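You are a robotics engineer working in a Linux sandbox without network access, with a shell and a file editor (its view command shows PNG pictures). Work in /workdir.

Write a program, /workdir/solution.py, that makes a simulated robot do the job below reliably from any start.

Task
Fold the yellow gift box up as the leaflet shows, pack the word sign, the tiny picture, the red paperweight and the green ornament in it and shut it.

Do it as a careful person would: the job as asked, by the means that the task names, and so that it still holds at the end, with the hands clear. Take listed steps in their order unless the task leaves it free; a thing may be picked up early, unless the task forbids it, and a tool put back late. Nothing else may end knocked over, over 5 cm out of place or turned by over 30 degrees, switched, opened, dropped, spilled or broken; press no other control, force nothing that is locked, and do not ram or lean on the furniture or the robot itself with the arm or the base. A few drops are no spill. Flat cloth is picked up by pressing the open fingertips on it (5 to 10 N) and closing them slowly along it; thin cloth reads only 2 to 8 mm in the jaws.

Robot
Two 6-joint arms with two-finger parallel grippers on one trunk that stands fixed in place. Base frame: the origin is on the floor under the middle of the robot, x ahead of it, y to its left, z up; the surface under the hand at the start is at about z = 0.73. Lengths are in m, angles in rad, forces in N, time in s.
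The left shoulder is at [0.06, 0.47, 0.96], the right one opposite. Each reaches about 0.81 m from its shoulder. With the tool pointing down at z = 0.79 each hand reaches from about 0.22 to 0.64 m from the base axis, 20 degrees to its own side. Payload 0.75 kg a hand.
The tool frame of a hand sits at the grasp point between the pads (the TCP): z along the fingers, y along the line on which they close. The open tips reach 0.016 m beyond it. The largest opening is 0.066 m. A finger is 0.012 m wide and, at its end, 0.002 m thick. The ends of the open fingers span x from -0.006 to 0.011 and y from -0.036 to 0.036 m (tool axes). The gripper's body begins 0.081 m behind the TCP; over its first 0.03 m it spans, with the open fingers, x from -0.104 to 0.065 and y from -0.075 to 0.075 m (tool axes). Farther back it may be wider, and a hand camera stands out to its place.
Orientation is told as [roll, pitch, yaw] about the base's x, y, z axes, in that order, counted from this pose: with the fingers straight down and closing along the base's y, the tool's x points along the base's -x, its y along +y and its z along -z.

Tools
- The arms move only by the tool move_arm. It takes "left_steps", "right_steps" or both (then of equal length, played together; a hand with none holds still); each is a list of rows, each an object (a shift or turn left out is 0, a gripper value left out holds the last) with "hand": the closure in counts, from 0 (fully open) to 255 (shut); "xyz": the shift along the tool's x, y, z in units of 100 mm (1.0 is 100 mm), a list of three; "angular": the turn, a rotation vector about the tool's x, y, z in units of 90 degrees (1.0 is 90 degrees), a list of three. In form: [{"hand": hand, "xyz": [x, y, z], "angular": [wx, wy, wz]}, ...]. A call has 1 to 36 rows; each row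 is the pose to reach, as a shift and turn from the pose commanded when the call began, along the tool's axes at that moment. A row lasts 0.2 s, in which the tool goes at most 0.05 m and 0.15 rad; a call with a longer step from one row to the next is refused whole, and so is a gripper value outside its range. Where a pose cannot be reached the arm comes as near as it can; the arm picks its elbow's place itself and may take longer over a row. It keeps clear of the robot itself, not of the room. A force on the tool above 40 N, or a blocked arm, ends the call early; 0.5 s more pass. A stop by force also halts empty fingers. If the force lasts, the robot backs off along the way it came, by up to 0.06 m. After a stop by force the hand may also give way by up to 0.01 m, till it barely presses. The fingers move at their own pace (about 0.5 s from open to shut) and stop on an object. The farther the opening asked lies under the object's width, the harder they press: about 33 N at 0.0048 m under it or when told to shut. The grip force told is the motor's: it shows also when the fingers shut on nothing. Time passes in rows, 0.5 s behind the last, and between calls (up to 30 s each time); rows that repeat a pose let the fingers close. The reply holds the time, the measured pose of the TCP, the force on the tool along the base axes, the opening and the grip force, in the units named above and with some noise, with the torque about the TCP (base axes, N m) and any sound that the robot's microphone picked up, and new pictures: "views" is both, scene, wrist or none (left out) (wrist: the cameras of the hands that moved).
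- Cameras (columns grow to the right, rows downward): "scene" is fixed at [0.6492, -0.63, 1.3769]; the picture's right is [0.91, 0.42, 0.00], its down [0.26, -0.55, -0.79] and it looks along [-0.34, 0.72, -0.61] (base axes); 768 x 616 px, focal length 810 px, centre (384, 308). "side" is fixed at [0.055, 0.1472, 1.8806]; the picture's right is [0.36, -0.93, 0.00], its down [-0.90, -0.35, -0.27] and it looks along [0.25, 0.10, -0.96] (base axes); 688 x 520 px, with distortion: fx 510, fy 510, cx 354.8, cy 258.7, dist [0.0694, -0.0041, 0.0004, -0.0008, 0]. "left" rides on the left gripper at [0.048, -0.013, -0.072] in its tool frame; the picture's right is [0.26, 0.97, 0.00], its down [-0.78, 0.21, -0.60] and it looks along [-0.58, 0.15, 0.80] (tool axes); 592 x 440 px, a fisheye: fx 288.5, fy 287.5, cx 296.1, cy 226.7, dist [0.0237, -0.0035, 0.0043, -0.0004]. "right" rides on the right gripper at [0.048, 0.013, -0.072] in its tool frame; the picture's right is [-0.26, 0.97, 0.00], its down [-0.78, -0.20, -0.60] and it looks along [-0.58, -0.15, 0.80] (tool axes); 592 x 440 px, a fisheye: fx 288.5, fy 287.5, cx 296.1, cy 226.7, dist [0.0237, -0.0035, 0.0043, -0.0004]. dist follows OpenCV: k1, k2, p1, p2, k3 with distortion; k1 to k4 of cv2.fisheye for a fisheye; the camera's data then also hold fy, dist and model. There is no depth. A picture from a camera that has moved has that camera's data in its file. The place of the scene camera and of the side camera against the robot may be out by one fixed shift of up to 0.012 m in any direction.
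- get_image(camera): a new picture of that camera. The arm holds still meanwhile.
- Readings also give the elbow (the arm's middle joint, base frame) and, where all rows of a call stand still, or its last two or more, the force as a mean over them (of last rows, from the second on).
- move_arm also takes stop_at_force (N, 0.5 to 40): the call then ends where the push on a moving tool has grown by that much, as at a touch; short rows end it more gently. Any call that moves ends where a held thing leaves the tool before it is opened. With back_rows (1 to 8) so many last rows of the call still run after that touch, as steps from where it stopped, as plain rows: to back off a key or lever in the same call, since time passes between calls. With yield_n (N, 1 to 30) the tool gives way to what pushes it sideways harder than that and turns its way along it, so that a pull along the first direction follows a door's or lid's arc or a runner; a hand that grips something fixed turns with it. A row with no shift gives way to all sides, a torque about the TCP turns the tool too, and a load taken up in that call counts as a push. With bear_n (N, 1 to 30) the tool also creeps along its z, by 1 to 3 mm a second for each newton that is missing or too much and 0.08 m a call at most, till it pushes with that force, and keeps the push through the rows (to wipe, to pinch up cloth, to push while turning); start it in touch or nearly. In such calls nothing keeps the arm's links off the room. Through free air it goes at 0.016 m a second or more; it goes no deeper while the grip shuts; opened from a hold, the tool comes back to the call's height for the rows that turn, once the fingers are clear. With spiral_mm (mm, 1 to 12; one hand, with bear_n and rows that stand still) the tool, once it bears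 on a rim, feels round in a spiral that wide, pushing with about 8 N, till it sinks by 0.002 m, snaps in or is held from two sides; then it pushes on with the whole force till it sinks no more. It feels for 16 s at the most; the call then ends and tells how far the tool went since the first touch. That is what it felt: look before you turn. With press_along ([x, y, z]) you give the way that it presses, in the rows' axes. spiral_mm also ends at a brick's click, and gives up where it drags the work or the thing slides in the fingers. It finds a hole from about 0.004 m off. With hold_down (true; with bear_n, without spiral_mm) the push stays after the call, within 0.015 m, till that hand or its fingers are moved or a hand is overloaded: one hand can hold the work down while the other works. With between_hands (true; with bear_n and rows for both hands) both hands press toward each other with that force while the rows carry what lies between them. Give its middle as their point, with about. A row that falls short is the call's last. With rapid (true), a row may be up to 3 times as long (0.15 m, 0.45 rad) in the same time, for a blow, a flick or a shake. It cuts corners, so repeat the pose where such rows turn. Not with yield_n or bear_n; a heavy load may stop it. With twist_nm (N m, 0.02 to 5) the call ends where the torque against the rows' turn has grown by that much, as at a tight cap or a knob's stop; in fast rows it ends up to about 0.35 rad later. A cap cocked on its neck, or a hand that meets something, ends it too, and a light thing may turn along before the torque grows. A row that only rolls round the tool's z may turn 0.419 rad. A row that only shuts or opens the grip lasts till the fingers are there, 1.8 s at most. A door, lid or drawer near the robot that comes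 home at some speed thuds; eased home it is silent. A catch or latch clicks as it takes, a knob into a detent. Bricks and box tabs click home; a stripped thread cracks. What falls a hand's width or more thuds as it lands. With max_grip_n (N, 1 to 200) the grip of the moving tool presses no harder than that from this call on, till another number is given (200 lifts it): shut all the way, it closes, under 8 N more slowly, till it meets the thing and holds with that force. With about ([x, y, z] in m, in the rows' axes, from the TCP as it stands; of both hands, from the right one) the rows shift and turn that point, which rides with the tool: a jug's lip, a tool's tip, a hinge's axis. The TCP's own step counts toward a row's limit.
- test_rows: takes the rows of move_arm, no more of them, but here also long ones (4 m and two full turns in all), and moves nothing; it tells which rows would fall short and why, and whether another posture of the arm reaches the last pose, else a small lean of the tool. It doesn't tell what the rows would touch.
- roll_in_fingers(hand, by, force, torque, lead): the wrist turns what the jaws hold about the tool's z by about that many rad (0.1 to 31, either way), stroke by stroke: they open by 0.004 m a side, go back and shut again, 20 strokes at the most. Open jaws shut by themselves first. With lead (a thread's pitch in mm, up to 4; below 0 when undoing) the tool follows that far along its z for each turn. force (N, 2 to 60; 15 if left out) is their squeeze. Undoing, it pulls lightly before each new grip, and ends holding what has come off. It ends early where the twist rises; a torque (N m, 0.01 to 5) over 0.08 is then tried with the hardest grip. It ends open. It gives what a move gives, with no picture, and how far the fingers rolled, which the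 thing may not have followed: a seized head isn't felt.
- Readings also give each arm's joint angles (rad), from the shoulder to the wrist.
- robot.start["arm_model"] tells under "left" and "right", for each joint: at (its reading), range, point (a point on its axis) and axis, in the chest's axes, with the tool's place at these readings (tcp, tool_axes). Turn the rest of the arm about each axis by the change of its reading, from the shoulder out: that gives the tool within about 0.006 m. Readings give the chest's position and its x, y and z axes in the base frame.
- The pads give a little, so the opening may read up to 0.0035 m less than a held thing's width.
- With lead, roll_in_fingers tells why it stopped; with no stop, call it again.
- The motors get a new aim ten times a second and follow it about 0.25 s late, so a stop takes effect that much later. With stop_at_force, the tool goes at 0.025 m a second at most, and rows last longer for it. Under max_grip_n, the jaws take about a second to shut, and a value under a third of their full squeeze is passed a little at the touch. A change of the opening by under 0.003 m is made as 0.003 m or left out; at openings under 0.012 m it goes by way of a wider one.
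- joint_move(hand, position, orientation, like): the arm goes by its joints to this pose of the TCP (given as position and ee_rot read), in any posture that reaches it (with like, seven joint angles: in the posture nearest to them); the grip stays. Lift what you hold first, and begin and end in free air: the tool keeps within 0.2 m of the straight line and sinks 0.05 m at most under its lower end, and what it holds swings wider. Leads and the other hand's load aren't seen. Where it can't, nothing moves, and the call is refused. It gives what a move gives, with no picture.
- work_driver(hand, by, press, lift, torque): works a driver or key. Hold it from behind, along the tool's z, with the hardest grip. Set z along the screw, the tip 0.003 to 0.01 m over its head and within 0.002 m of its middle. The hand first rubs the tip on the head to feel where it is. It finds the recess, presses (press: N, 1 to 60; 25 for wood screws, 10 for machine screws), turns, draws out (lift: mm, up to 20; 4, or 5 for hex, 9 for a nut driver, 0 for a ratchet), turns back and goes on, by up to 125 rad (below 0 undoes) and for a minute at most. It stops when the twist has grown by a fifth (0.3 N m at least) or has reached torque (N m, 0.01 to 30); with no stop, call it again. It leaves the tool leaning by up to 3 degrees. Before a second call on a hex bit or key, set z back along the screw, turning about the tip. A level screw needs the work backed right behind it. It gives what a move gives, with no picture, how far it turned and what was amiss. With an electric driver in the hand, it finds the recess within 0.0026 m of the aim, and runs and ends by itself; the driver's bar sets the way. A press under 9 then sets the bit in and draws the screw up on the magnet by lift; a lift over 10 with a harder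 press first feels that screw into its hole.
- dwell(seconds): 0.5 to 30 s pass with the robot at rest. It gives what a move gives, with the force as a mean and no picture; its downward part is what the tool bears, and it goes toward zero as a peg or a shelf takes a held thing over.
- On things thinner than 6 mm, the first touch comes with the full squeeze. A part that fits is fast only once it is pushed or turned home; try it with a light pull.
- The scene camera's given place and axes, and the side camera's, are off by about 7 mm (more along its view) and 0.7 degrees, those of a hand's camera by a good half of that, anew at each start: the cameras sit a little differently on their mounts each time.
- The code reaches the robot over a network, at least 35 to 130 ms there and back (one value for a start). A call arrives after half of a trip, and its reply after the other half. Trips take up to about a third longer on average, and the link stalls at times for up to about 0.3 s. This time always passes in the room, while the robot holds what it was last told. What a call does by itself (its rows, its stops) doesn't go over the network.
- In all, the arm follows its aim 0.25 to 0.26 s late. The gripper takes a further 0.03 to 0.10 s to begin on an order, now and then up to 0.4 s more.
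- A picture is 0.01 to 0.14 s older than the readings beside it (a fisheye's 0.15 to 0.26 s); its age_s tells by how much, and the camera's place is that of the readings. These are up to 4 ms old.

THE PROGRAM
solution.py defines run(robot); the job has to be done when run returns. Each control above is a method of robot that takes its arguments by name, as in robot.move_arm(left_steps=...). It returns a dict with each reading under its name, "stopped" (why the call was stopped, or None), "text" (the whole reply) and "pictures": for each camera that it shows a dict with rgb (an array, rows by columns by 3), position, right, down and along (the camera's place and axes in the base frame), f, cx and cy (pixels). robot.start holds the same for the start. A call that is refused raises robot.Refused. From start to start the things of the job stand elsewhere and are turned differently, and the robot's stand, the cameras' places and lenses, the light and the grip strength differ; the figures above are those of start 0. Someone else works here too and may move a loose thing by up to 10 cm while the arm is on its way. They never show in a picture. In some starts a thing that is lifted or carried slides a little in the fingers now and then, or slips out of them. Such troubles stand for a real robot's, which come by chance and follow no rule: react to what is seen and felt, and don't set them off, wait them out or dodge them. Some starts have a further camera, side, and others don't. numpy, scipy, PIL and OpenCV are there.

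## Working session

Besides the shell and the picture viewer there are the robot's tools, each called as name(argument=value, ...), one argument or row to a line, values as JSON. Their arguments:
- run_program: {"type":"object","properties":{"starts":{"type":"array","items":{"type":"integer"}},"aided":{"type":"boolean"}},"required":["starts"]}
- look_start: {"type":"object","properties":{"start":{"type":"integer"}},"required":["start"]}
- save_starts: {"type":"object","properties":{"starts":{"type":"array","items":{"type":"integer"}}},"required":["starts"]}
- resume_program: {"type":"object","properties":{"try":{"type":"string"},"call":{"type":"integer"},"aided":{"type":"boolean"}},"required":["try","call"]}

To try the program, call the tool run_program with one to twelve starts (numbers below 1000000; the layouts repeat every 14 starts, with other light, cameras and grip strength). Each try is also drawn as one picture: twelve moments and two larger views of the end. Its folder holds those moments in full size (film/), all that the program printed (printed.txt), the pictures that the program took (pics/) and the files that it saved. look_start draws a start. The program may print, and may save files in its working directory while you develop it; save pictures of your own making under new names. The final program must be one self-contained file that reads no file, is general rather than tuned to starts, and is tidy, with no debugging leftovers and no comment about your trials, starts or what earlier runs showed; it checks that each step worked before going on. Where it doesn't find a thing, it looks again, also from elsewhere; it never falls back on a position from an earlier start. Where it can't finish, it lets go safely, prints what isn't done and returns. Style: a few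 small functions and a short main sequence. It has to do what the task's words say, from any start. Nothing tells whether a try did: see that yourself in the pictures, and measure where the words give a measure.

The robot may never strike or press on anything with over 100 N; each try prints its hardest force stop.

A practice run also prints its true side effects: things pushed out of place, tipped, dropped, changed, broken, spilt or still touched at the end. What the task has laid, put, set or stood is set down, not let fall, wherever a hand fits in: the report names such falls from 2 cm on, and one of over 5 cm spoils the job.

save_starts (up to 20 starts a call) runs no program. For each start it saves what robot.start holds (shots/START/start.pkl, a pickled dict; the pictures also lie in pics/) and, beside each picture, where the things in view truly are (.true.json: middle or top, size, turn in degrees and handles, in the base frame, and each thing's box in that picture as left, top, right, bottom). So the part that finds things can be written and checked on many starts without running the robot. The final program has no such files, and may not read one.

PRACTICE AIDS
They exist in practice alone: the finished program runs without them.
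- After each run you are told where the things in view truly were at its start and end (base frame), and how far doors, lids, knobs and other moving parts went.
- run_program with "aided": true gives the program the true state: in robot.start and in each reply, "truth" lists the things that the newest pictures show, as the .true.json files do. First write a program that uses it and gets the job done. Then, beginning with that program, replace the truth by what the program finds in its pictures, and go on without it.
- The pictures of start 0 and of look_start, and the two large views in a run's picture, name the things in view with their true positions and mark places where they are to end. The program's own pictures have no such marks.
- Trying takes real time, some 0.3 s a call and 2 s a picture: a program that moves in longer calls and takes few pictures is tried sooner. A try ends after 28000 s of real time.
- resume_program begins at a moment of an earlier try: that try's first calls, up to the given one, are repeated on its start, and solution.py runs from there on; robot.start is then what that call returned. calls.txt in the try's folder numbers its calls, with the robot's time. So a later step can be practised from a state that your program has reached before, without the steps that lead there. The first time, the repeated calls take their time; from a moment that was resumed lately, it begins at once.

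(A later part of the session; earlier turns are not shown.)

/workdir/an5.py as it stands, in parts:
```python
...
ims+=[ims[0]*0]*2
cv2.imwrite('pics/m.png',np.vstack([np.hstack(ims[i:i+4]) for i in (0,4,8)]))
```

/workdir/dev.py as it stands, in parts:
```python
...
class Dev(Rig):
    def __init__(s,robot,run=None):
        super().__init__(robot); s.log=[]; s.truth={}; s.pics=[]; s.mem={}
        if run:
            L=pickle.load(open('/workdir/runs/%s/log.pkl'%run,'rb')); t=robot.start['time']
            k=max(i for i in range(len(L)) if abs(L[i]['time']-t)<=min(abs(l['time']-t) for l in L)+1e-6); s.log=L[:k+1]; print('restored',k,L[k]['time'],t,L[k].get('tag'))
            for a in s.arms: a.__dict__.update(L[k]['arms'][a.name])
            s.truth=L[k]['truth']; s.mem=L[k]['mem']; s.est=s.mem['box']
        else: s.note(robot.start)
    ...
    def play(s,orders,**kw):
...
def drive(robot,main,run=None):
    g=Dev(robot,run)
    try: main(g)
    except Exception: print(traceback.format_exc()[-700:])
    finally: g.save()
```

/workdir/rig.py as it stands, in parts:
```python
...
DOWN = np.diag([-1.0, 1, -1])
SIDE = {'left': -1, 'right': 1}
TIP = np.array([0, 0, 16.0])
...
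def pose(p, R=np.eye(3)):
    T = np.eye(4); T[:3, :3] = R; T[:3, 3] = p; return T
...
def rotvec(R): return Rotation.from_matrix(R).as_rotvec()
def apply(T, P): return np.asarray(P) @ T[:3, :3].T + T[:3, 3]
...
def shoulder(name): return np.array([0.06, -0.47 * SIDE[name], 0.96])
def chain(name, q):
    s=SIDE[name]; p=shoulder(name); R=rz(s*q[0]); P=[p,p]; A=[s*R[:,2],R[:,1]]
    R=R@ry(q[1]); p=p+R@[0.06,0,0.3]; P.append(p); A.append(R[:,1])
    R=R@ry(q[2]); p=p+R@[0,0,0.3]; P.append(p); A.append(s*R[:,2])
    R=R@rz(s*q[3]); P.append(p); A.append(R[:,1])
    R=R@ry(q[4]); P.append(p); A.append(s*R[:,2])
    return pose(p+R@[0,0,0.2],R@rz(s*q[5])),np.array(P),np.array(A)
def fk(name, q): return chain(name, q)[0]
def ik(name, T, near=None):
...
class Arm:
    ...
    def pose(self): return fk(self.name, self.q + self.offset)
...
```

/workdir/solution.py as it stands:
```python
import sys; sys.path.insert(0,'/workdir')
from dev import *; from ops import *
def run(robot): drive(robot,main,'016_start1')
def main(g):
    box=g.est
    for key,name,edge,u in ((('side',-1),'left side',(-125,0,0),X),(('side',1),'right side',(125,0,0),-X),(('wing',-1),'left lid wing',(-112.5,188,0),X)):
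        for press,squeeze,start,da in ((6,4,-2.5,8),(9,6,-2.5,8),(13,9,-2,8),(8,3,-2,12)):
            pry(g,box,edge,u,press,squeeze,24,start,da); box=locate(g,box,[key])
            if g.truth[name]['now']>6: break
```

View /workdir/start0/pics/000_scene.png

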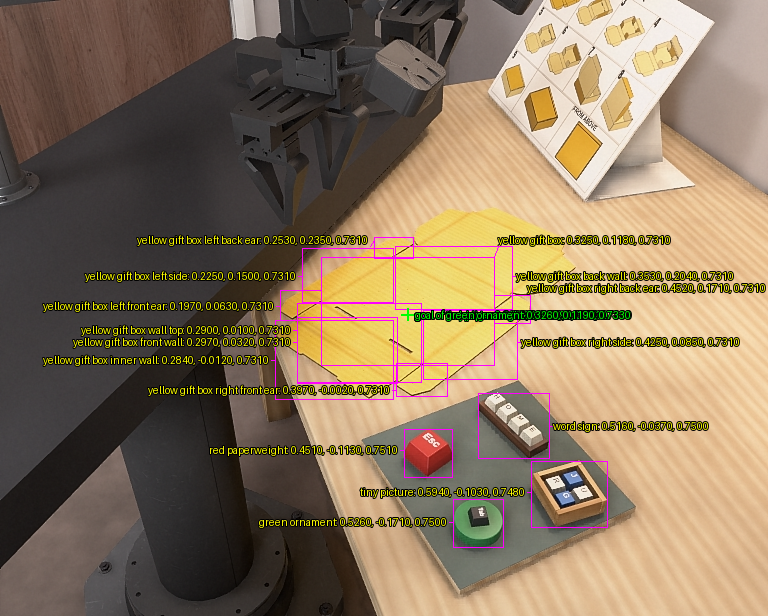

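```bash
cd /workdir && ls runs runs/011_start5 && cat runs/011_start5/solution.py && cat runs/011_start5/printed.txt | tail -60
```

```text
runs:
002_start5
003_start5
004_start5
005_start5
006_start5
007_start5
008_start5
009_start5
010_start5
011_start5
012_start5
013_start5
014_start5
015_start1
016_start1
017_start1
018_start1

runs/011_start5:
calls.txt
film
film.png
log.pkl
pics
printed.txt
solution.py
import sys; sys.path.insert(0,'/workdir')
from core import *
def run(robot):
    b=Bot(robot); restore(b,'005_start5')
    B,W,V=frames(b); L=b.h['left']
    hold(b,'right',W(20,25,2),tool(V(-.6,.1,-1),V(-1,0,0)),F=17)
    TP=(0,0.033,0.016)
    for what,td,N,da in (('side',10,12,5),('side',3,15,10),('ear',10,10,5),('ear',3,12,10),('ear',20,12,10)):
        if what=='side': u=np.array([1,0,0.]); c=np.array([-125,25,0.]); piv=np.array([-85.5,0,0]); rot=ry; key='left side'
        else: u=np.array([.9,-.43,0]); c=np.array([-118,104,0.]); piv=np.array([0,67.2,0]); rot=rx; key='left back ear'
        t=D(td); Rl=tool(V(*(u*np.sin(t)+[0,0,-np.cos(t)])),V(*-u)); A=lambda p:at(W(*p),Rl,TP)
        rep=lambda *a:print(*a,inbox(B,tip(L.T,TP)),L.force,b.ang(),b.boxinfo())
        b.go('left',A(c-8*u+[0,0,40]),grip=0,views='wrist'); B,W,V=frames(b)
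        b.go('left',A(c-8*u+[0,0,8])); b.go('left',A(c-8*u),A(c+u),step=.002)
        b.go('left',L.T,push=V(*(u*N+[0,0,-5])),point=TP,step=.003); rep(what,td,N,da)
        p0=inbox(B,tip(L.T,TP)); Q=[]; L.way=np.zeros(6)
        for a in np.radians(np.arange(da,36,da)):
            F=V(*(rot(a)@(u*N+[0,0,(4 if what=='side' else 1)*min(1,a/0.2)]))); L.push=F; q=L.q
            Q+=L.plan([A(piv+rot(a)@(p0-piv))],F,TP); L.q=L.aim
        b.send({'left':Q+[Q[-1]]},views='wrist'); rep('  up')
        b.go('left',A(c-12*u+[0,0,25]),step=.003,views='wrist'); rep('  back')
        if b.ang().get(key,0)>5: break
    b.save()
restore 14 65.2 65.2
hold [0.3 0.2 0.4] [ 5.1  6.7 23.9]
side 10 12 5 [-122.9   25.7    0.9] [-4.8 16.2  0.6] {} ([0.329, -0.024, 0.731], -89.0, 0)
  up [-93.7   8.7  28. ] [-0.4  0.2 -6.1] {'left side': 4.4} ([0.329, -0.024, 0.731], -89.0, 0)
  back [-137.6   25.    24.3] [  7.7 -10.   -5.6] {'left side': 4.4} ([0.329, -0.024, 0.731], -89.0, 0)
side 3 15 10 [-122.2   25.4    1.1] [-4.4 21.   0.3] {'left side': 4.7} ([0.329, -0.024, 0.731], -89.0, 0)
  up [-116.9   25.4   17.9] [ 0.4 13.8 -5.7] {'left side': 31.2} ([0.329, -0.025, 0.731], -89.0, 0)
  back [-137.1   24.3   24. ] [  7.2 -10.8  -5. ] {'left side': 11.6} ([0.329, -0.025, 0.731], -89.0, 0)
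```

```bash
cd /workdir && cat runs/017_start1/solution.py; cat runs/017_start1/printed.txt | tail -30; cat runs/018_start1/printed.txt | cut -c1-200 | head -30; tail -12 runs/016_start1/calls.txt | cut -c1-150
```

```text
import sys; sys.path.insert(0,'/workdir')
from dev import *; from ops import *
def run(robot): drive(robot,main,'016_start1')
def main(g):
    box=g.est; box=slide(g,box,np.array([.35-box.x,.15-box.y,0])); box=locate(g,box); g.mark('dragged')
    for s in (1,-1):
        arm,other,y,R,(_,_,p,Rh,_)=plan_side(g,box,s,g.arms); park(g,arm); hold(g,other,box,p,Rh,16); print('  hold',box.place(other),other.force)
        for k in range(3):
            lift_side(g,box,s,arm,y,R); box=fit(box,[snap(g,arm)],[('side',s)]); print('  ',box.angles,box.share,g.angles(),g.info())
            if g.truth[['left side','right side'][s>0]]['now']>35: break
        park(g,arm); rise(g,other); park(g,other); box.angles['side',s]=g.truth[['left side','right side'][s>0]]['now']; box=locate(g,box,[('side',s)]); g.mark('side')
   {('side', 1): np.float64(0.10007791212818691), ('side', -1): np.float64(0.17364791675315094)} 0.970873786407767 RBE=1 RS=1 [0.335, 0.118, 0.731] -47.0 tilt 0
   >> 222s hardest press of base, trunk or arm so far: 34 N
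   >> 224s hardest press of base, trunk or arm so far: 34 N
   >> 226s hardest press of base, trunk or arm so far: 34 N
   >> 227s hardest press of base, trunk or arm so far: 34 N
  landed [-125.853   -0.083    0.91 ] edge [-98.341  -0.101  14.089] [-1.1  0.6 -4.7]
   >> 230s hardest press of base, trunk or arm so far: 34 N
  top [-59.685  -0.239   7.39 ] LS=1 RBE=1 RS=1
   >> 233s hardest press of base, trunk or arm so far: 34 N
   >> 234s hardest press of base, trunk or arm so far: 34 N
   >> 236s hardest press of base, trunk or arm so far: 34 N
   {('side', 1): np.float64(0.10007791212818691), ('side', -1): np.float64(2.1272685533745093)} 0.9803921568627451 LS=1 RBE=1 RS=1 [0.338, 0.117, 0.731] -47.0 tilt 0
   >> 238s hardest press of base, trunk or arm so far: 34 N
   >> 240s hardest press of base, trunk or arm so far: 34 N
   >> 241s hardest press of base, trunk or arm so far: 34 N
   >> 243s hardest press of base, trunk or arm so far: 34 N
  landed [-126.028   -0.632    0.898] edge [-117.983    0.107    3.965] [-9.3  9.6 -9.1]
   >> 244s hardest press of base, trunk or arm so far: 34 N | stopped in row 3 (right hand): the force on the tool passed its limit at 40 N (the readings are from after the stop); the commanded pose is now the measured one
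  top [-110.486    0.297   12.42 ] RBE=1 RS=1
   >> 246s hardest press of base, trunk or arm so far: 34 N
   >> 247s hardest press of base, trunk or arm so far: 34 N
   >> 249s hardest press of base, trunk or arm so far: 34 N
   {('side', 1): np.float64(0.10007791212818691), ('side', -1): np.float64(1.0277012695837229)} 0.9519230769230769 RBE=1 RS=1 [0.346, 0.111, 0.731] -46.0 tilt 0
   >> 253s hardest press of base, trunk or arm so far: 34 N
   >> 254s hardest press of base, trunk or arm so far: 34 N
   >> 256s hardest press of base, trunk or arm so far: 34 N
   >> 263s hardest press of base, trunk or arm so far: 34 N
   >> 267s hardest press of base, trunk or arm so far: 34 N
  seen 0.3507 0.1176 -45.1 {('side', -1): -1} (269 0.95 0.22) true [0.345, 0.11, 0.732] -46.0 tilt 0 RBE=1 RS=1
== side at 267.1 s
restored 38 99.3 99.4 dragged
   (6, 4, -2.5, 8) pressed [ 5.092 -0.782  5.905] 4.4 F1 shut 0.0 19.7N z 6.2 6.1 rolled 0.0 z 8.5 
  seen 0.3344 0.1296 -46.8 {('side', -1): -3} (264 0.96 0.18) true [0.329, 0.122, 0.732] -48.0 tilt 0 
   (9, 6, -2.5, 8) pressed [ 0.684 -0.301  2.359] 2.2 F3 shut 0.0 1.5N z 2.4 2.3 rolled 0.0 z 2.2 
  seen 0.3463 0.1164 -46.0 {('side', -1): -3} (73 0.53 1.42) true [0.366, 0.082, 0.732] -46.0 tilt 0 
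   (13, 9, -2, 8) pressed [-0.954  0.067 -1.307] -0.4 F6 shut 22.0 6.8N z 1.7 0.9 rolled 0.0 z -2.3 
  seen 0.3508 0.1079 -46.8 {('side', -1): -3} (73 0.57 0.83) true [0.37, 0.072, 0.731] -48.0 tilt 0 
   (8, 3, -2, 12) pressed [4.002 0.812 5.1  ] 4.5 F2 shut 0.6 0.1N z 5.5 5.4 rolled 0.6 z 5.2 
  seen 0.3610 0.0919 -48.2 {('side', -1): -3} (80 0.63 0.85) true [0.38, 0.056, 0.731] -49.0 tilt 0 LBE=1
   (6, 4, -2.5, 8) pressed [ 2.713 -1.568  1.08 ] 1.0 F6 shut 0.0 11.9N z 0.9 0.8 rolled 0.0 z 1.2 LBE=1
  seen 0.3520 0.1062 -48.9 {('side', 1): 0} (272 0.97 0.23) true [0.346, 0.098, 0.732] -50.0 tilt 0 LBE=1
   (9, 6, -2.5, 8) pressed [ 1.506 -0.935 -1.748] -1.9 F6 shut 54.8 5.0N z 0.9 -1.7 rolled 44.1 z -0.3 LBE=1
  seen 0.3499 0.1079 -49.1 {('side', 1): 0} (274 0.98 0.23) true [0.344, 0.1, 0.732] -50.0 tilt 0 LBE=1
   (13, 9, -2, 8) pressed [ 0.194 -1.107 -2.095] -2.0 F13 shut 59.7 7.6N z 0.9 -2.0 rolled 40.9 z -1.8 LBE=1
  seen 0.3473 0.1111 -49.5 {('side', 1): 0} (283 0.99 0.18) true [0.342, 0.103, 0.731] -50.0 tilt 0 LBE=1
   (8, 3, -2, 12) pressed [ 1.67  -0.594 -1.215] -0.7 F3 shut 41.2 2.3N z 0.9 -0.7 rolled 10.7 z -1.3 LBE=1 RS=1
  seen 0.3412 0.1236 -51.3 {('side', 1): 1} (273 0.96 0.19) true [0.336, 0.115, 0.732] -52.0 tilt 0 LBE=1 RS=1
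   (6, 4, -2.5, 8) pressed [ 5.293 -3.753  3.883] 2.8 F3 shut 0.6 0.2N z 3.3 3.2 rolled 0.6 z 4.2 LBE=1 RS=1
  seen 0.3529 0.1109 -53.2 {('wing', -1): 0} (294 0.94 0.29) true [0.347, 0.103, 0.732] -54.0 tilt 0 LBE=1 LLW=1 RS=1
   (9, 6, -2.5, 8) pressed [ 3.353 -3.923  2.127] 1.5 F8 shut 0.0 18.7N z 1.5 1.4 rolled 0.0 z 1.3 LBE=1 RS=1
  seen 0.3583 0.1037 -57.3 {('wing', -1): 0} (55 0.56 0.69) true [0.371, 0.065, 0.732] -59.0 tilt 0 LBE=1 LF=1 RS=1
   (13, 9, -2, 8) pressed [ 1.192 -2.693 -1.795] -1.2 F10 shut 27.0 7.5N z 1.1 0.0 rolled 8.1 z -2.0 LBE=1 LF=1 RS=1
  seen 0.3616 0.1005 -58.7 {('wing', -1): -1} (57 0.55 0.96) true [0.375, 0.059, 0.732] -59.0 tilt 0 LBE=1 LLW=1 LF=1 RS=1
   (8, 3, -2, 12) pressed [ 0.66  -4.101 -1.629] -1.0 F5 shut 28.1 2.9N z 1.4 0.3 rolled 0.0 z -2.8 LBE=1 LF=1 RS=1
  seen 0.3658 0.0922 -58.8 {('wing', -1): -1} (57 0.55 0.93) true [0.38, 0.051, 0.732] -59.0 tilt 0 LBE=1 LF=1 RS=1
75 185.8 s move_arm
76 187.2 s move_arm
77 188.7 s move_arm
78 189.6 s move_arm
79 191.7 s move_arm
80 191.8 s get_image
81 193.3 s move_arm
82 194.1 s move_arm
83 195.7 s move_arm
84 196.8 s joint_move
85 202.6 s move_arm
86 202.7 s get_image
```

```bash
cd /workdir && cat > an8.py <<'E'
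import pickle,glob
from rig import *
import matplotlib; matplotlib.use('Agg'); import matplotlib.pyplot as plt
rows=[]; seen=set()
for r in ('015_start1','016_start1','017_start1','018_start1'):
    L=pickle.load(open('runs/%s/log.pkl'%r,'rb'))
    for a,b in zip(L,L[1:]):
        for n in SIDE:
            A,B=a['arms'][n],b['arms'][n]
            if np.allclose(A['command'],B['command']) or B.get('unsure'): continue
            key=(n,round(b['time'],1),tuple(B['q'].round(3)))
            if key in seen: continue
            seen.add(key)
            try: qc=ik(n,B['command'],B['q'])
            except Trouble: continue
            T,P,Ax=chain(n,B['q']); tip=apply(fk(n,B['q']+B['offset']),TIP/1000)
            rows.append((n=='left',tip[2]-.73,np.hypot(*(T[:2,3]-shoulder(n)[:2])),*(qc-B['q']),*B['way'],*(B['q']-A['q']),*B['load'],*B['q']))
D=np.array(rows); print(len(D)); free=D[:,1]>.0045
fig,ax=plt.subplots(2,3,figsize=(15,8))
for j in range(6):
    a=ax.flat[j]; m=free&(np.abs(D[:,21:27]).sum(1)<1e-9)
    a.scatter(D[m,2],D[m,3+j],c=D[m,9+j],cmap='bwr',s=np.where(np.abs(D[m,15+j])>.004,25,5),edgecolors='k',linewidths=.3); a.set_title('joint %d cmd-q vs radius'%j); a.grid()
plt.tight_layout(); plt.savefig('pics/m.png',dpi=70)
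E
python an8.py
```

```text
Traceback (most recent call last):
  File "/workdir/an8.py", line 3, in <module>
    import matplotlib; matplotlib.use('Agg'); import matplotlib.pyplot as plt
    ^^^^^^^^^^^^^^^^^
ModuleNotFoundError: No module named 'matplotlib'
```

View /workdir/pics/m.png

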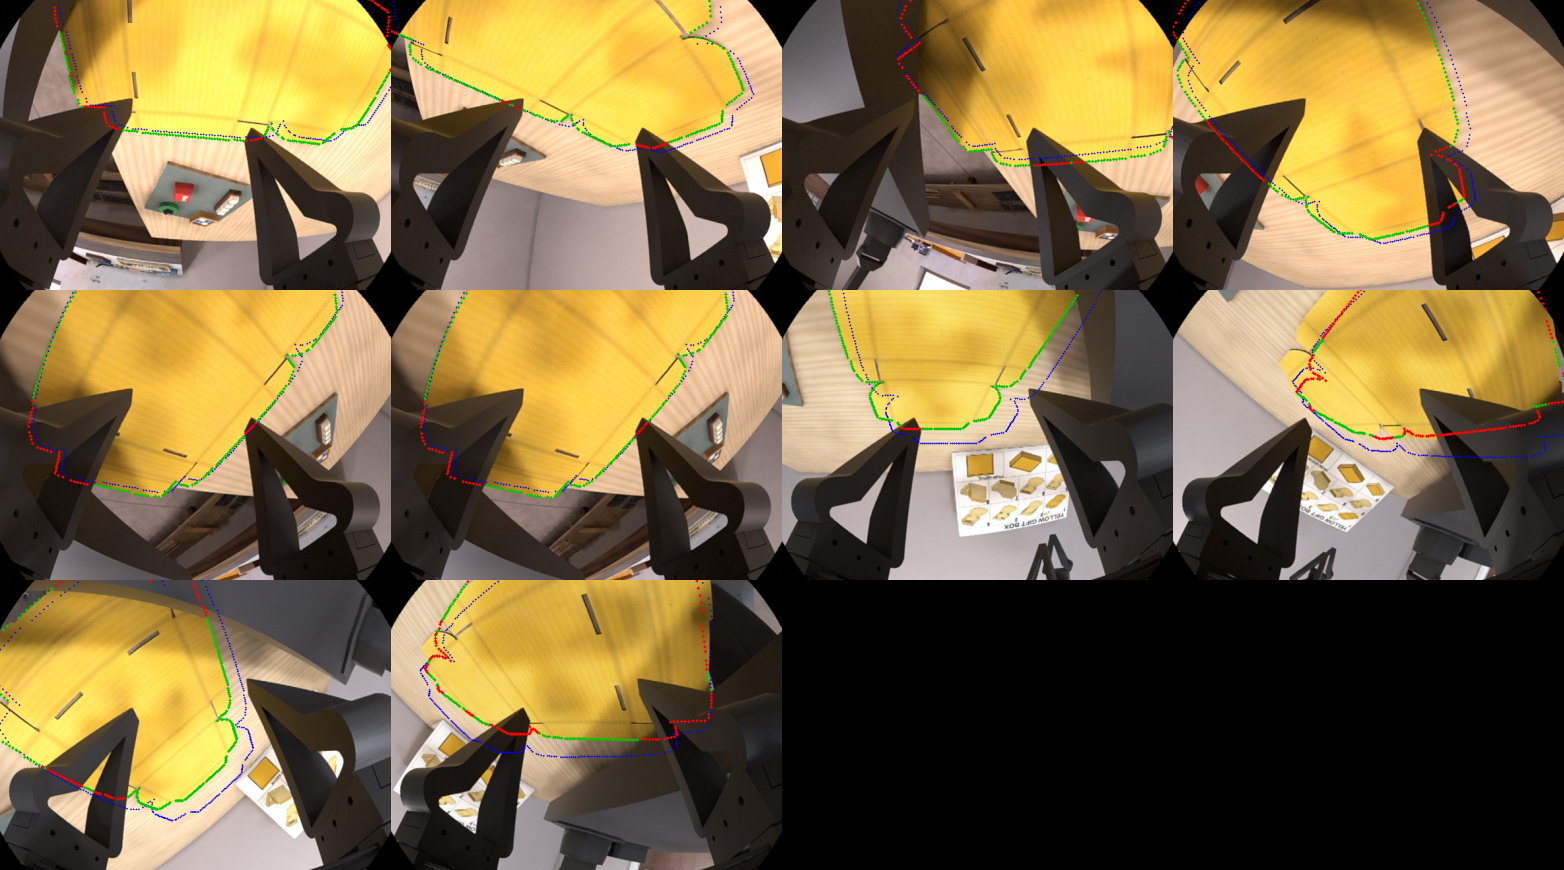

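```bash
cd /workdir && cat > plot.py <<'E'
import numpy as np, cv2
def panel(x,y,c=None,title='',size=(420,300),r=None):
    im=np.full((size[1],size[0],3),255,np.uint8); x=np.asarray(x,float); y=np.asarray(y,float)
    x0,x1,y0,y1=x.min(),x.max()+1e-9,y.min(),y.max()+1e-9
    P=lambda a,b:(int(50+(a-x0)/(x1-x0)*(size[0]-60)),int(size[1]-20-(b-y0)/(y1-y0)*(size[1]-40)))
    for t in np.linspace(0,1,5):
        b=y0+t*(y1-y0); a=x0+t*(x1-x0); cv2.line(im,P(x0,b),P(x1,b),(220,)*3); cv2.putText(im,'%.3g'%b,(0,P(x0,b)[1]+4),0,.38,(0,0,0)); cv2.putText(im,'%.3g'%a,(P(a,y0)[0]-18,size[1]-4),0,.38,(0,0,0))
    for i in range(len(x)):
        v=0 if c is None else float(np.clip(c[i],-1,1)); cv2.circle(im,P(x[i],y[i]),2 if r is None else int(r[i]),(int(255*max(0,-v)),int(160*(1-abs(v))),int(255*max(0,v))),-1)
    cv2.putText(im,title,(55,13),0,.45,(0,0,0)); return im
def sheet(ims,cols=3,path='/workdir/pics/m.png'):
    ims=list(ims)+[np.full_like(ims[0],255)]*(-len(ims)%cols)
    cv2.imwrite(path,np.vstack([np.hstack(ims[i:i+cols]) for i in range(0,len(ims),cols)]))
E
sed -i '/matplotlib/d;/^fig/,$d' an8.py && cat >> an8.py <<'E'
from plot import *
m=free&(np.abs(D[:,21:27]).sum(1)<1e-9)
sheet([panel(D[m,2],D[m,3+j]*1e3,D[m,9+j],'joint %d cmd-q (mrad) vs radius'%j,r=np.where(np.abs(D[m,15+j])>.004,3,1)) for j in range(6)])
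E
python an8.py
```

```text
306
```

View /workdir/pics/m.png

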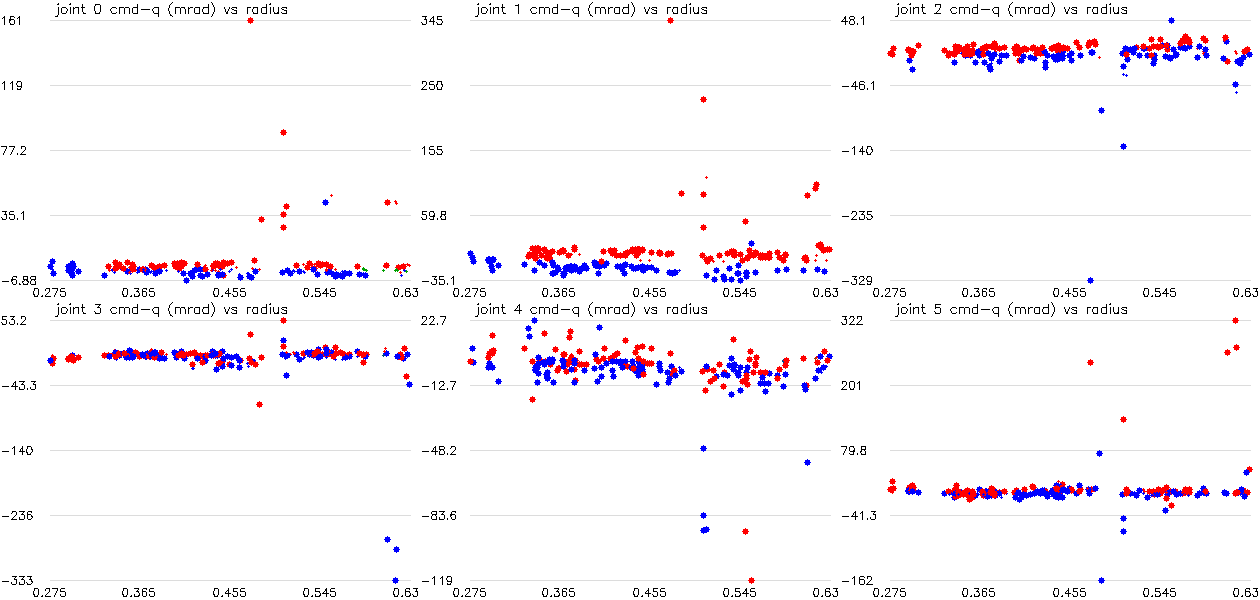

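```bash
cd /workdir && cat >> an8.py <<'E'
m&=(np.abs(D[:,3:9])<.05).all(1)
for arm in (1,0):
    for j in range(6):
        k=m&(D[:,0]==arm)&(np.abs(D[:,15+j])>.004); A=np.c_[np.ones(k.sum()),D[k,9+j]]; c=np.linalg.lstsq(A,D[k,3+j],rcond=None)[0]
        print('left' if arm else 'right',j,k.sum(),c*1e3,(D[k,3+j]-A@c).std()*1e3)
k=m&(D[:,0]==1)
sheet([panel(D[k,2],D[k,3+j]*1e3,D[k,9+j],'left joint %d cmd-q (mrad) vs radius'%j,r=np.where(np.abs(D[k,15+j])>.05,4,np.where(np.abs(D[k,15+j])>.004,2,1))) for j in range(6)])
E
python an8.py
```

```text
306
left 0 87 [-0.042  2.293] 1.9225173375547748
left 1 176 [-7.609 11.143] 5.797813226652032
left 2 161 [1.625 5.223] 7.104281600378635
left 3 132 [-0.67  -0.133] 5.322373858269527
left 4 180 [-1.963  1.661] 6.747115047869273
left 5 139 [1.017 1.155] 5.354069899569126
right 0 21 [1.97  2.727] 5.446021737517946
right 1 31 [-3.741 11.642] 10.433737712933562
right 2 30 [0.753 5.929] 7.412582594045507
right 3 31 [-0.699 -0.955] 11.557558499531556
right 4 30 [-4.031  2.556] 9.341945737874957
right 5 34 [2.812 3.889] 13.235424137143308
```

View /workdir/pics/m.png

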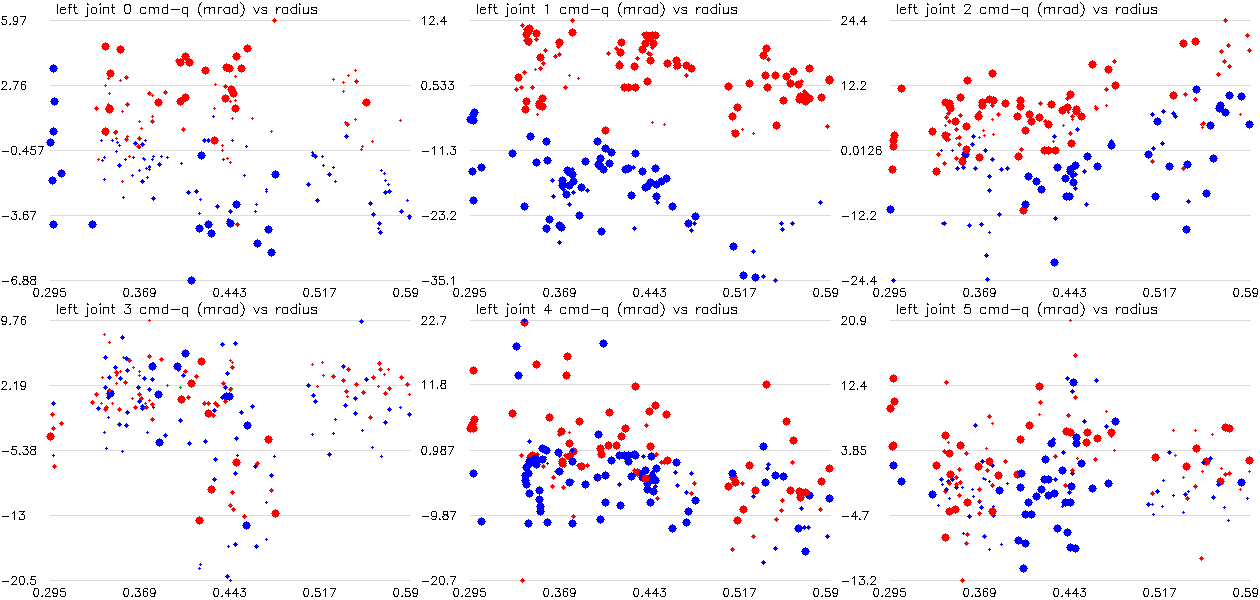

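```bash
cd /workdir && cat > solution.py <<'E'
import sys; sys.path.insert(0,'/workdir')
from dev import *; from ops import *
def run(robot): drive(robot,main)
def main(g):
    out=[]
    def raw(arm,Q,tag):
        g.play({arm:Q}); r=g.reply; n=arm.name; T,P,A=chain(n,arm.q); F=np.array(r[n+'_wrist_force']); M=np.array(r[n+'_moment'])
        out.append((tag,n,Q[-1].copy(),arm.q.copy(),np.cross(A,T[:3,3]-P)@F+A@M,np.array(r[n+'_joint angles'])))
    g.play({g.right:[g.right.q+(ik('right',pose([.3,-.3,.98],DOWN))-g.right.q)*t for t in np.linspace(.1,1,10)]})
    arm=g.left; rng=np.random.default_rng(0)
    for p in ([.3,.2,.82],[.36,.1,.82],[.42,.02,.82],[.3,.2,.82]):
        q0=ik('left',pose(p,DOWN)); a=ik('left',arm.command,arm.q); raw(arm,[a+(q0-a)*t for t in np.linspace(.1,1,10)]+[q0]*2,'to')
        for s in (1,-1):
            for k in (.06,0,0,-.005,-.01,-.02,-.03,-.04,-.05,-.06):
                raw(arm,[q0+s*k*np.array([1,1,-1,1,1,1])]*3,s*k)
    pickle.dump(out,open('id.pkl','wb'))
E
```

```text
(no output)
```

run_program(
  starts=[1,5],
)

```text
start 1: the program ran to its end; ended at 113 s after 85 calls; force stops 0; side effects: none; picture: runs/019_start1/film.png
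truly, at the start (base frame, m): yellow gift box middle [0.292, 0.093, 0.731], turned -47.0 degrees; word sign middle [0.559, -0.056, 0.75], turned -60.0 degrees; yellow gift box inside top [0.293, 0.094, 0.733], turned -47.0 degrees; tiny picture middle [0.596, -0.151, 0.748], turned -74.0 degrees; red paperweight middle [0.466, -0.092, 0.751], turned -52.0 degrees; green ornament middle [0.504, -0.179, 0.75], turned -86.0 degrees; yellow gift box back wall middle [0.358, 0.154, 0.731], turned to -0.0 degrees (shut 90.0, open 0.0); yellow gift box right back ear middle [0.429, 0.076, 0.731], turned to 0.0 degrees (shut 90.0, open 0.0); yellow gift box right side middle [0.363, 0.015, 0.731], turned to 0.0 degrees (shut 90.0, open 0.0); yellow gift box left back ear middle [0.287, 0.231, 0.731], turned to 0.0 degrees (shut 90.0, open 0.0); yellow gift box lid middle [0.421, 0.211, 0.731], turned to -0.0 degrees (shut 90.0, open 0.0); yellow gift box left side middle [0.221, 0.17, 0.731], turned to 0.0 degrees (shut 90.0, open 0.0); yellow gift box right front ear middle [0.296, -0.046, 0.731], turned to 0.0 degrees (shut 90.0, open 0.0); yellow gift box front wall middle [0.225, 0.032, 0.731], turned to -0.0 degrees (shut 90.0, open 0.0); yellow gift box right lid wing middle [0.488, 0.143, 0.731], turned to 0.0 degrees (shut 90.0, open 0.0); yellow gift box left lid wing middle [0.358, 0.283, 0.731], turned to 0.0 degrees (shut 90.0, open 0.0)
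truly, at the end (base frame, m): yellow gift box middle [0.292, 0.093, 0.731], turned -47.0 degrees; word sign middle [0.559, -0.056, 0.75], turned -60.0 degrees; yellow gift box inside top [0.293, 0.094, 0.733], turned -47.0 degrees; tiny picture middle [0.596, -0.151, 0.748], turned -74.0 degrees; red paperweight middle [0.466, -0.092, 0.751], turned -52.0 degrees; green ornament middle [0.504, -0.179, 0.75], turned -86.0 degrees; yellow gift box left back ear middle [0.287, 0.231, 0.731], turned to 0.0 degrees (shut 90.0, open 0.0); yellow gift box left side middle [0.221, 0.17, 0.731], turned to 0.0 degrees (shut 90.0, open 0.0); yellow gift box back wall middle [0.358, 0.154, 0.731], turned to -0.0 degrees (shut 90.0, open 0.0); yellow gift box left lid wing middle [0.358, 0.283, 0.731], turned to 0.0 degrees (shut 90.0, open 0.0); yellow gift box lid middle [0.421, 0.211, 0.731], turned to -0.0 degrees (shut 90.0, open 0.0); yellow gift box left front ear middle [0.154, 0.108, 0.731], turned to 0.0 degrees (shut 90.0, open 0.0); yellow gift box front wall middle [0.225, 0.032, 0.731], turned to -0.0 degrees (shut 90.0, open 0.0); yellow gift box right back ear middle [0.429, 0.076, 0.731], turned to 0.0 degrees (shut 90.0, open 0.0); yellow gift box wall top middle [0.209, 0.016, 0.731], turned to -0.0 degrees (shut 90.0, open 0.0); yellow gift box right side middle [0.363, 0.015, 0.731], turned to 0.0 degrees (shut 90.0, open 0.0)
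truly, parts that move: yellow gift box back wall turns from 90 (shut) to 0 (open) degrees: -0 at the start, -0 to -0 on the way, -0 at the end; yellow gift box right back ear turns from 90 (shut) to 0 (open) degrees: 0 at the start, 0 to 0 on the way, 0 at the end; yellow gift box right side turns from 90 (shut) to 0 (open) degrees: 0 at the start, 0 to 0 on the way, 0 at the end; yellow gift box left back ear turns from 90 (shut) to 0 (open) degrees: 0 at the start, 0 to 0 on the way, 0 at the end; yellow gift box lid turns from 90 (shut) to 0 (open) degrees: -0 at the start, -0 to -0 on the way, -0 at the end; yellow gift box left side turns from 90 (shut) to 0 (open) degrees: 0 at the start, 0 to 0 on the way, 0 at the end; yellow gift box right front ear turns from 90 (shut) to 0 (open) degrees: 0 at the start, 0 to 0 on the way, 0 at the end; yellow gift box front wall turns from 90 (shut) to 0 (open) degrees: -0 at the start, -0 to -0 on the way, -0 at the end

start 5: the program ran to its end; ended at 110 s after 85 calls; force stops 0; side effects: none; picture: runs/019_start5/film.png
truly, at the start (base frame, m): yellow gift box middle [0.329, -0.023, 0.731], turned -89.0 degrees; word sign middle [0.449, -0.223, 0.75], turned -79.0 degrees; yellow gift box inside top [0.331, -0.023, 0.733], turned -89.0 degrees; tiny picture middle [0.452, -0.325, 0.748], turned -93.0 degrees; red paperweight middle [0.349, -0.226, 0.751], turned -71.0 degrees; green ornament middle [0.357, -0.321, 0.75], turned -105.0 degrees; yellow gift box back wall middle [0.419, -0.021, 0.731], turned to -0.0 degrees (shut 90.0, open 0.0); yellow gift box left side middle [0.326, 0.082, 0.731], turned to 0.0 degrees (shut 90.0, open 0.0); yellow gift box left back ear middle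 [0.416, 0.084, 0.731], turned to 0.0 degrees (shut 90.0, open 0.0); yellow gift box front wall middle [0.239, -0.026, 0.731], turned to -0.0 degrees (shut 90.0, open 0.0); yellow gift box left front ear middle [0.235, 0.079, 0.731], turned to 0.0 degrees (shut 90.0, open 0.0); yellow gift box right side middle [0.332, -0.128, 0.731], turned to 0.0 degrees (shut 90.0, open 0.0); yellow gift box wall top middle [0.216, -0.026, 0.731], turned to -0.0 degrees (shut 90.0, open 0.0); yellow gift box right back ear middle [0.421, -0.126, 0.731], turned to 0.0 degrees (shut 90.0, open 0.0); yellow gift box lid middle [0.504, -0.019, 0.731], turned to -0.0 degrees (shut 90.0, open 0.0); yellow gift box inner wall middle [0.193, -0.027, 0.731], turned to -0.0 degrees (shut 90.0, open 0.0)
truly, at the end (base frame, m): yellow gift box middle [0.329, -0.023, 0.731], turned -89.0 degrees; word sign middle [0.449, -0.223, 0.75], turned -79.0 degrees; yellow gift box inside top [0.331, -0.023, 0.733], turned -89.0 degrees; tiny picture middle [0.452, -0.325, 0.748], turned -93.0 degrees; red paperweight middle [0.349, -0.226, 0.751], turned -71.0 degrees; green ornament middle [0.357, -0.321, 0.75], turned -105.0 degrees; yellow gift box left front ear middle [0.235, 0.079, 0.731], turned to 0.0 degrees (shut 90.0, open 0.0); yellow gift box left side middle [0.326, 0.082, 0.731], turned to 0.0 degrees (shut 90.0, open 0.0); yellow gift box left back ear middle [0.416, 0.084, 0.731], turned to 0.0 degrees (shut 90.0, open 0.0); yellow gift box front wall middle [0.239, -0.026, 0.731], turned to -0.0 degrees (shut 90.0, open 0.0); yellow gift box wall top middle [0.216, -0.026, 0.731], turned to -0.0 degrees (shut 90.0, open 0.0); yellow gift box inner wall middle [0.193, -0.027,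 0.731], turned to -0.0 degrees (shut 90.0, open 0.0); yellow gift box back wall middle [0.419, -0.021, 0.731], turned to -0.0 degrees (shut 90.0, open 0.0); yellow gift box left lid wing middle [0.504, 0.077, 0.731], turned to 0.0 degrees (shut 90.0, open 0.0); gift board middle [0.402, -0.267, 0.734], turned -85.0 degrees; yellow gift box right side middle [0.332, -0.128, 0.731], turned to 0.0 degrees (shut 90.0, open 0.0)
truly, parts that move: yellow gift box back wall turns from 90 (shut) to 0 (open) degrees: -0 at the start, -0 to -0 on the way, -0 at the end; yellow gift box left side turns from 90 (shut) to 0 (open) degrees: 0 at the start, 0 to 0 on the way, 0 at the end; yellow gift box left back ear turns from 90 (shut) to 0 (open) degrees: 0 at the start, 0 to 0 on the way, 0 at the end; yellow gift box front wall turns from 90 (shut) to 0 (open) degrees: -0 at the start, -0 to -0 on the way, -0 at the end; yellow gift box left front ear turns from 90 (shut) to 0 (open) degrees: 0 at the start, 0 to 0 on the way, 0 at the end; yellow gift box right side turns from 90 (shut) to 0 (open) degrees: 0 at the start, 0 to 0 on the way, 0 at the end; yellow gift box wall top turns from 90 (shut) to 0 (open) degrees: -0 at the start, -0 to -0 on the way, -0 at the end; yellow gift box right back ear turns from 90 (shut) to 0 (open) degrees: 0 at the start, 0 to 0 on the way, 0 at the end
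```

```bash
cd /workdir && cat > an9.py <<'E'
import pickle
from rig import *
A=pickle.load(open('runs/019_start1/id.pkl','rb')); B=pickle.load(open('runs/019_start5/id.pkl','rb'))
f=lambda v,k=1e3,w=4:''.join('%*.0f'%(w,x*k) for x in v)
for i,(a,b) in enumerate(zip(A,B)):
    if i<22 or (i>41 and i<64): print('%6s'%a[0],f(a[2]-a[3]),' |',f(a[4],10),' ||',f(b[2]-b[3]),' |',f(b[4],10))
E
python an9.py
```

```text
    to    0  -9   9   0  -7  -0  |   -1  -2 -26  -1 -13  -0  ||   -4  -7   0  -7  -1   2  |    5   4 -27   1 -17  -0
  0.06    1  10  -8   2   5   0  |   -0   5  28  -2  14  -1  ||   -9  17 -15  -1   7  -8  |   -2   4  24  -2  13  -0
     0    1 -13  10  -5  -4   1  |   -0   1 -27   1 -15   1  ||   -5  -3  -1  -8  -1  -2  |    0   1 -29   1 -17   1
     0    1 -12   9  -5  -3   2  |    1   4 -25   2 -15   1  ||   -5  -3  -2  -8  -0  -2  |   -3   3 -30  -0 -18   0
-0.005   -4 -13  11   1  -7  -3  |   -1   4 -27   1 -16   1  ||   -6  -4  -0  -5   2  -1  |   -0   1 -28  -0 -16  -0
 -0.01   -3 -11   8  -3  -3  -3  |    1   0 -31   1 -17   0  ||   -5  -8   1 -12   2   1  |   -2   3 -28  -0 -16   0
 -0.02   -3 -11   7  -6  -1  -1  |    3   0 -29   2 -16   1  ||   -4  -8  -1 -12   3   1  |    1   6 -26   1 -17   1
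 -0.03   -2 -15  10  -9  -9   2  |    3  -0 -31   3 -17   1  ||   -2  -8   3 -14  -2   4  |   -0   4 -25   1 -15   0
 -0.04   -2 -12   9  -9  -5   0  |    3   2 -25   2 -14   1  ||   -1 -10   4 -16  -2   6  |    4   6 -23   2 -14   1
 -0.05   -4 -13   8  -4  -6  -5  |    2  -0 -30   2 -16   1  ||   -5  -9  -0  -9   4   1  |   -1   2 -30  -0 -17   1
 -0.06   -3  -9   4  -5   2   2  |   -3   4 -15  -0 -11   1  ||   -3  -9   4 -12  -0   5  |    5   5 -26   2 -16   0
 -0.06   -3  -9   4  -5   2   2  |   -1   8 -11   0  -9   0  ||   -4  -9   4 -10  -2   2  |    2   3 -26   2 -16   1
     0   -1  12  -8   6   5   2  |   -1   3  25  -1  12  -1  ||   -2  17 -13  -9   3  11  |   -0   6  31  -1  15  -1
     0   -2  12  -7   6   4   2  |    3   2  22  -0  11  -1  ||   -3  18 -13  -7   4   9  |   -2   5  26  -2  12  -0
 0.005    1  11  -6   5   3   1  |   -2   6  29  -3  13  -1  ||    2  15 -12  -9   2  10  |   -1   8  29  -2  13  -1
  0.01    1  10  -5   5   1  -4  |    1   8  33  -1  15  -1  ||    0  18 -14  -4   7   9  |   -1   2  25  -1  14  -0
  0.02    1  11  -8  -3   6   1  |    5   7  28   1  13  -0  ||    0  16 -11  -7   3   5  |    2   6  30  -1  15  -0
  0.03    3  14 -10   5   8  -1  |    3   7  28  -0  13  -1  ||   -2  17 -13  -2  10   1  |    3   8  32  -1  15  -1
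  0.04    3  11  -5   1   2   1  |   -0   8  31  -2  14  -1  ||    2  17 -13  -5   7   7  |   -1   5  30  -2  15  -1
  0.05    1  12  -8   2   4   1  |    5   5  27  -0  13  -1  ||    1  13  -9  -1   6   2  |   -3   5  29  -3  14  -1
  0.06    1  12 -10   7   8   2  |   -1   5  27  -3  13  -1  ||    2  14 -10  -5   7   6  |    0   7  28  -2  13  -1
    to   -3  10 -10  -0   7  -3  |    1   6  31   2  18   0  ||   -1  11 -10  -8   4  -2  |    1  10  36   1  20   0
    to   -1  10 -14  -5   7   0  |    4  26  48   2  36   0  ||   -5   6   1  -6  -7  -7  |    0  18  47   1  39   0
  0.06   -2   3   1   6  -4   3  |    2  24  45  -1  36   0  ||   -5   9  -3   2  -2  -0  |    3  17  34  -0  27  -0
     0    3 -32  20  -3 -12   1  |   -1 -17 -51   1 -45   0  ||    3 -24   7  -7  -2   1  |    1  -5 -34   1 -34   0
     0    3 -32  20  -3 -13   1  |   -9 -18 -49  -2 -42   0  ||    3 -24   6  -7  -2   1  |   -2  -5 -32   0 -32   0
-0.005   -2 -34  21  -4 -16  -2  |    3  -7 -38   2 -36   0  ||   -2 -28  10  -7  -7  -4  |    2  12 -17   1 -26  -0
 -0.01   -1 -36  22  -4 -18  -2  |    3   6 -17   2 -22   0  ||   -2 -22  -0  -4   3  -6  |    0 -13 -50   1 -45   0
 -0.02   -0 -32  18  -1 -10  -4  |   -3 -13 -49  -0 -43   0  ||   -1 -26   8  -8  -3  -0  |    4  -2 -31   2 -31   0
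 -0.03   -2 -29  14  -2  -7  -1  |    2 -14 -49   1 -43   0  ||    0 -28  14 -10  -6  -2  |    6 -10 -42   3 -38   0
 -0.04   -2 -28  15  -2  -8  -3  |    1  -5 -39   1 -36   0  ||    1 -21   4  -6   0   2  |    1   8 -15   1 -21   0
 -0.05   -0 -28  11  -6  -3   4  |   -2 -15 -49  -0 -42   1  ||    0 -26   8 -10  -1  -2  |    1  -5 -37   1 -36  -0
 -0.06   -1 -33  19  -3 -13   1  |    1  -3 -34   0 -33  -0  ||   -1 -33  16 -10 -10   4  |    3   7 -20   1 -25   0
 -0.06   -2 -32  18  -1 -12   0  |    2  -2 -31   0 -30   0  ||   -1 -33  17 -10 -11   4  |    1   4 -23   1 -27   0
     0   -4  -2   9   5  -9   6  |   -6  19  43  -3  35  -1  ||   -1   4   2  -3  -5   4  |    6  23  47   1  37  -1
     0   -4  -2  10   5  -9   6  |    4  19  40   1  31  -0  ||   -2   5   1  -1  -4   4  |    2  18  41  -0  34  -0
 0.005    0   1   7   8  -5   2  |   -2  -1   7  -2   9  -0  ||    3   6  -2  -4  -2   3  |    3  24  47   0  36  -0
  0.01    2   0   9   5  -7   5  |   -3   8  27  -2  25  -0  ||    0   9  -4   1   5   4  |   -4  -8  -3  -2   2  -0
  0.02    2   2   3   2  -2   6  |    1  22  45  -1  36  -0  ||    1   6  -2   2  -1  -1  |    2  23  42  -1  32  -0
  0.03    2  -2   9   3  -6   1  |   -1  22  43   0  34  -0  ||    5   6  -2  -2  -2   5  |    2  22  46  -1  37  -0
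  0.04    2  -5  16   5 -12   3  |    2  21  44  -1  35  -1  ||    2  12  -9  -1   5   7  |    2  20  40  -1  32  -0
  0.05   -0   1  13   7  -6   3  |   -1   6  18  -2  16  -0  ||    3   5   2  -0  -6   1  |    3  23  47  -1  38  -0
  0.06    1  -0   9   6  -6  -2  |   -3  27  49  -3  38  -0  ||    0  10  -5   2   1   1  |    2  23  46  -1  37  -0
    to   -2 -15  12  -5  -8   2  |   -0  -2 -34   1 -18   1  ||   -2 -15   5  -7   5  -1  |    1   1 -33   2 -19   1
```

```bash
cd /workdir && cat > an9.py <<'E'
import pickle
from rig import *
for r in ('019_start1','019_start5'):
    A=pickle.load(open('runs/%s/id.pkl'%r,'rb'))
    qc=np.array([a[2] for a in A]); q=np.array([a[3] for a in A]); e=qc-q; d=np.diff(qc,axis=0,prepend=qc[:1]); w=np.sign(d)
    ok=(np.abs(d).min(1)>.004)&np.array([a[0]!='to' for a in A])
    rad=np.array([np.hypot(*(chain('left',x)[1][4]-shoulder('left'))[:2]) for x in q])-.4
    res=np.zeros_like(e)
    for j in range(6):
        M=np.c_[np.ones(len(q)),rad,w[:,j],w[:,j]*rad]; c=np.linalg.lstsq(M[ok],e[ok,j],rcond=None)[0]; res[:,j]=e[:,j]-M@c; print(j,c*1e3,res[ok,j].std()*1e3)
    C=np.array([np.r_[fk('left',a+b)[:3,3]-fk('left',a)[:3,3],rotvec(fk('left',a+b)[:3,:3]@fk('left',a)[:3,:3].T)] for a,b in zip(q,res)])[ok]*1e3
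    print('cart',C.std(0),'lag1',[round(np.corrcoef(C[1:,k],C[:-1,k])[0,1],2) for k in range(6)]); print(C[:18,[0,1,2]].T.round(1))
E
python an9.py
```

```text
0 [-0.611  1.442  1.276 -5.857] 1.7506845008645961
1 [ -3.796 -64.571  12.073  22.243] 2.17791082731335
2 [  2.597  50.252   6.996 -10.213] 3.449989670238823
3 [-0.076  5.767  3.934 -0.454] 2.430364981699016
4 [ -1.172 -39.669   3.655  -4.472] 3.3465080280903376
5 [0.157 2.041 0.824 5.519] 2.5055158221276113
cart [0.798 0.556 0.479 2.157 2.4   2.883] lag1 [np.float64(0.16), np.float64(0.1), np.float64(0.15), np.float64(-0.04), np.float64(-0.06), np.float64(0.08)]
[[ 0.5 -1.2 -0.3 -0.2  0.4  0.5  0.4  0.8  0.2  0.4 -0.5 -0.4  0.8 -0.5 -0.5  0.4 -0.2  2.1]
 [-0.4 -0.2  0.2  0.4  0.5  0.   0.5  0.2  0.2  0.3 -0.1 -0.1  0.5 -0.8  0.1 -0.4 -0.6  0.5]
 [ 0.3 -0.4 -0.4 -0.6 -0.2  0.3 -0.1  0.2 -0.1 -0.5 -0.5 -0.5 -0.1 -0.5 -0.9 -0.4 -0.  -0.1]]
0 [-1.818  9.978  1.526 -6.108] 2.218541499209403
1 [ -0.081 -52.836  13.325  23.667] 2.8790276204305734
2 [-2.037 27.416  7.817 -6.288] 4.1331546750879475
3 [-6.152 16.785  3.395 -1.504] 2.850093856536806
4 [  2.048 -21.254   2.818  -7.009] 3.396248473311321
5 [  2.224 -11.819   1.76    2.123] 3.4297956676622765
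cart [1.044 0.61  0.592 1.82  2.8   2.621] lag1 [np.float64(0.21), np.float64(0.02), np.float64(0.29), np.float64(0.0), np.float64(0.11), np.float64(-0.19)]
[[ 2.9  1.3  0.5  0.8  1.1  0.3  0.3  0.8 -0.   1.7  0.5  0.2  0.5  0.  -0.3 -0.9 -0.7  1.8]
 [ 1.  -1.1 -0.6 -0.2 -0.7 -0.8 -0.7 -0.8 -0.2  0.3 -0.6 -0.5 -0.2  0.5 -0.5 -0.   0.1  0.5]
 [-0.2 -1.2 -1.2 -0.2  0.4 -0.4  0.1  0.8 -0.  -0.6 -0.2 -0.6 -0.4 -0.5 -0.5  0.2 -0.   0.7]]
```

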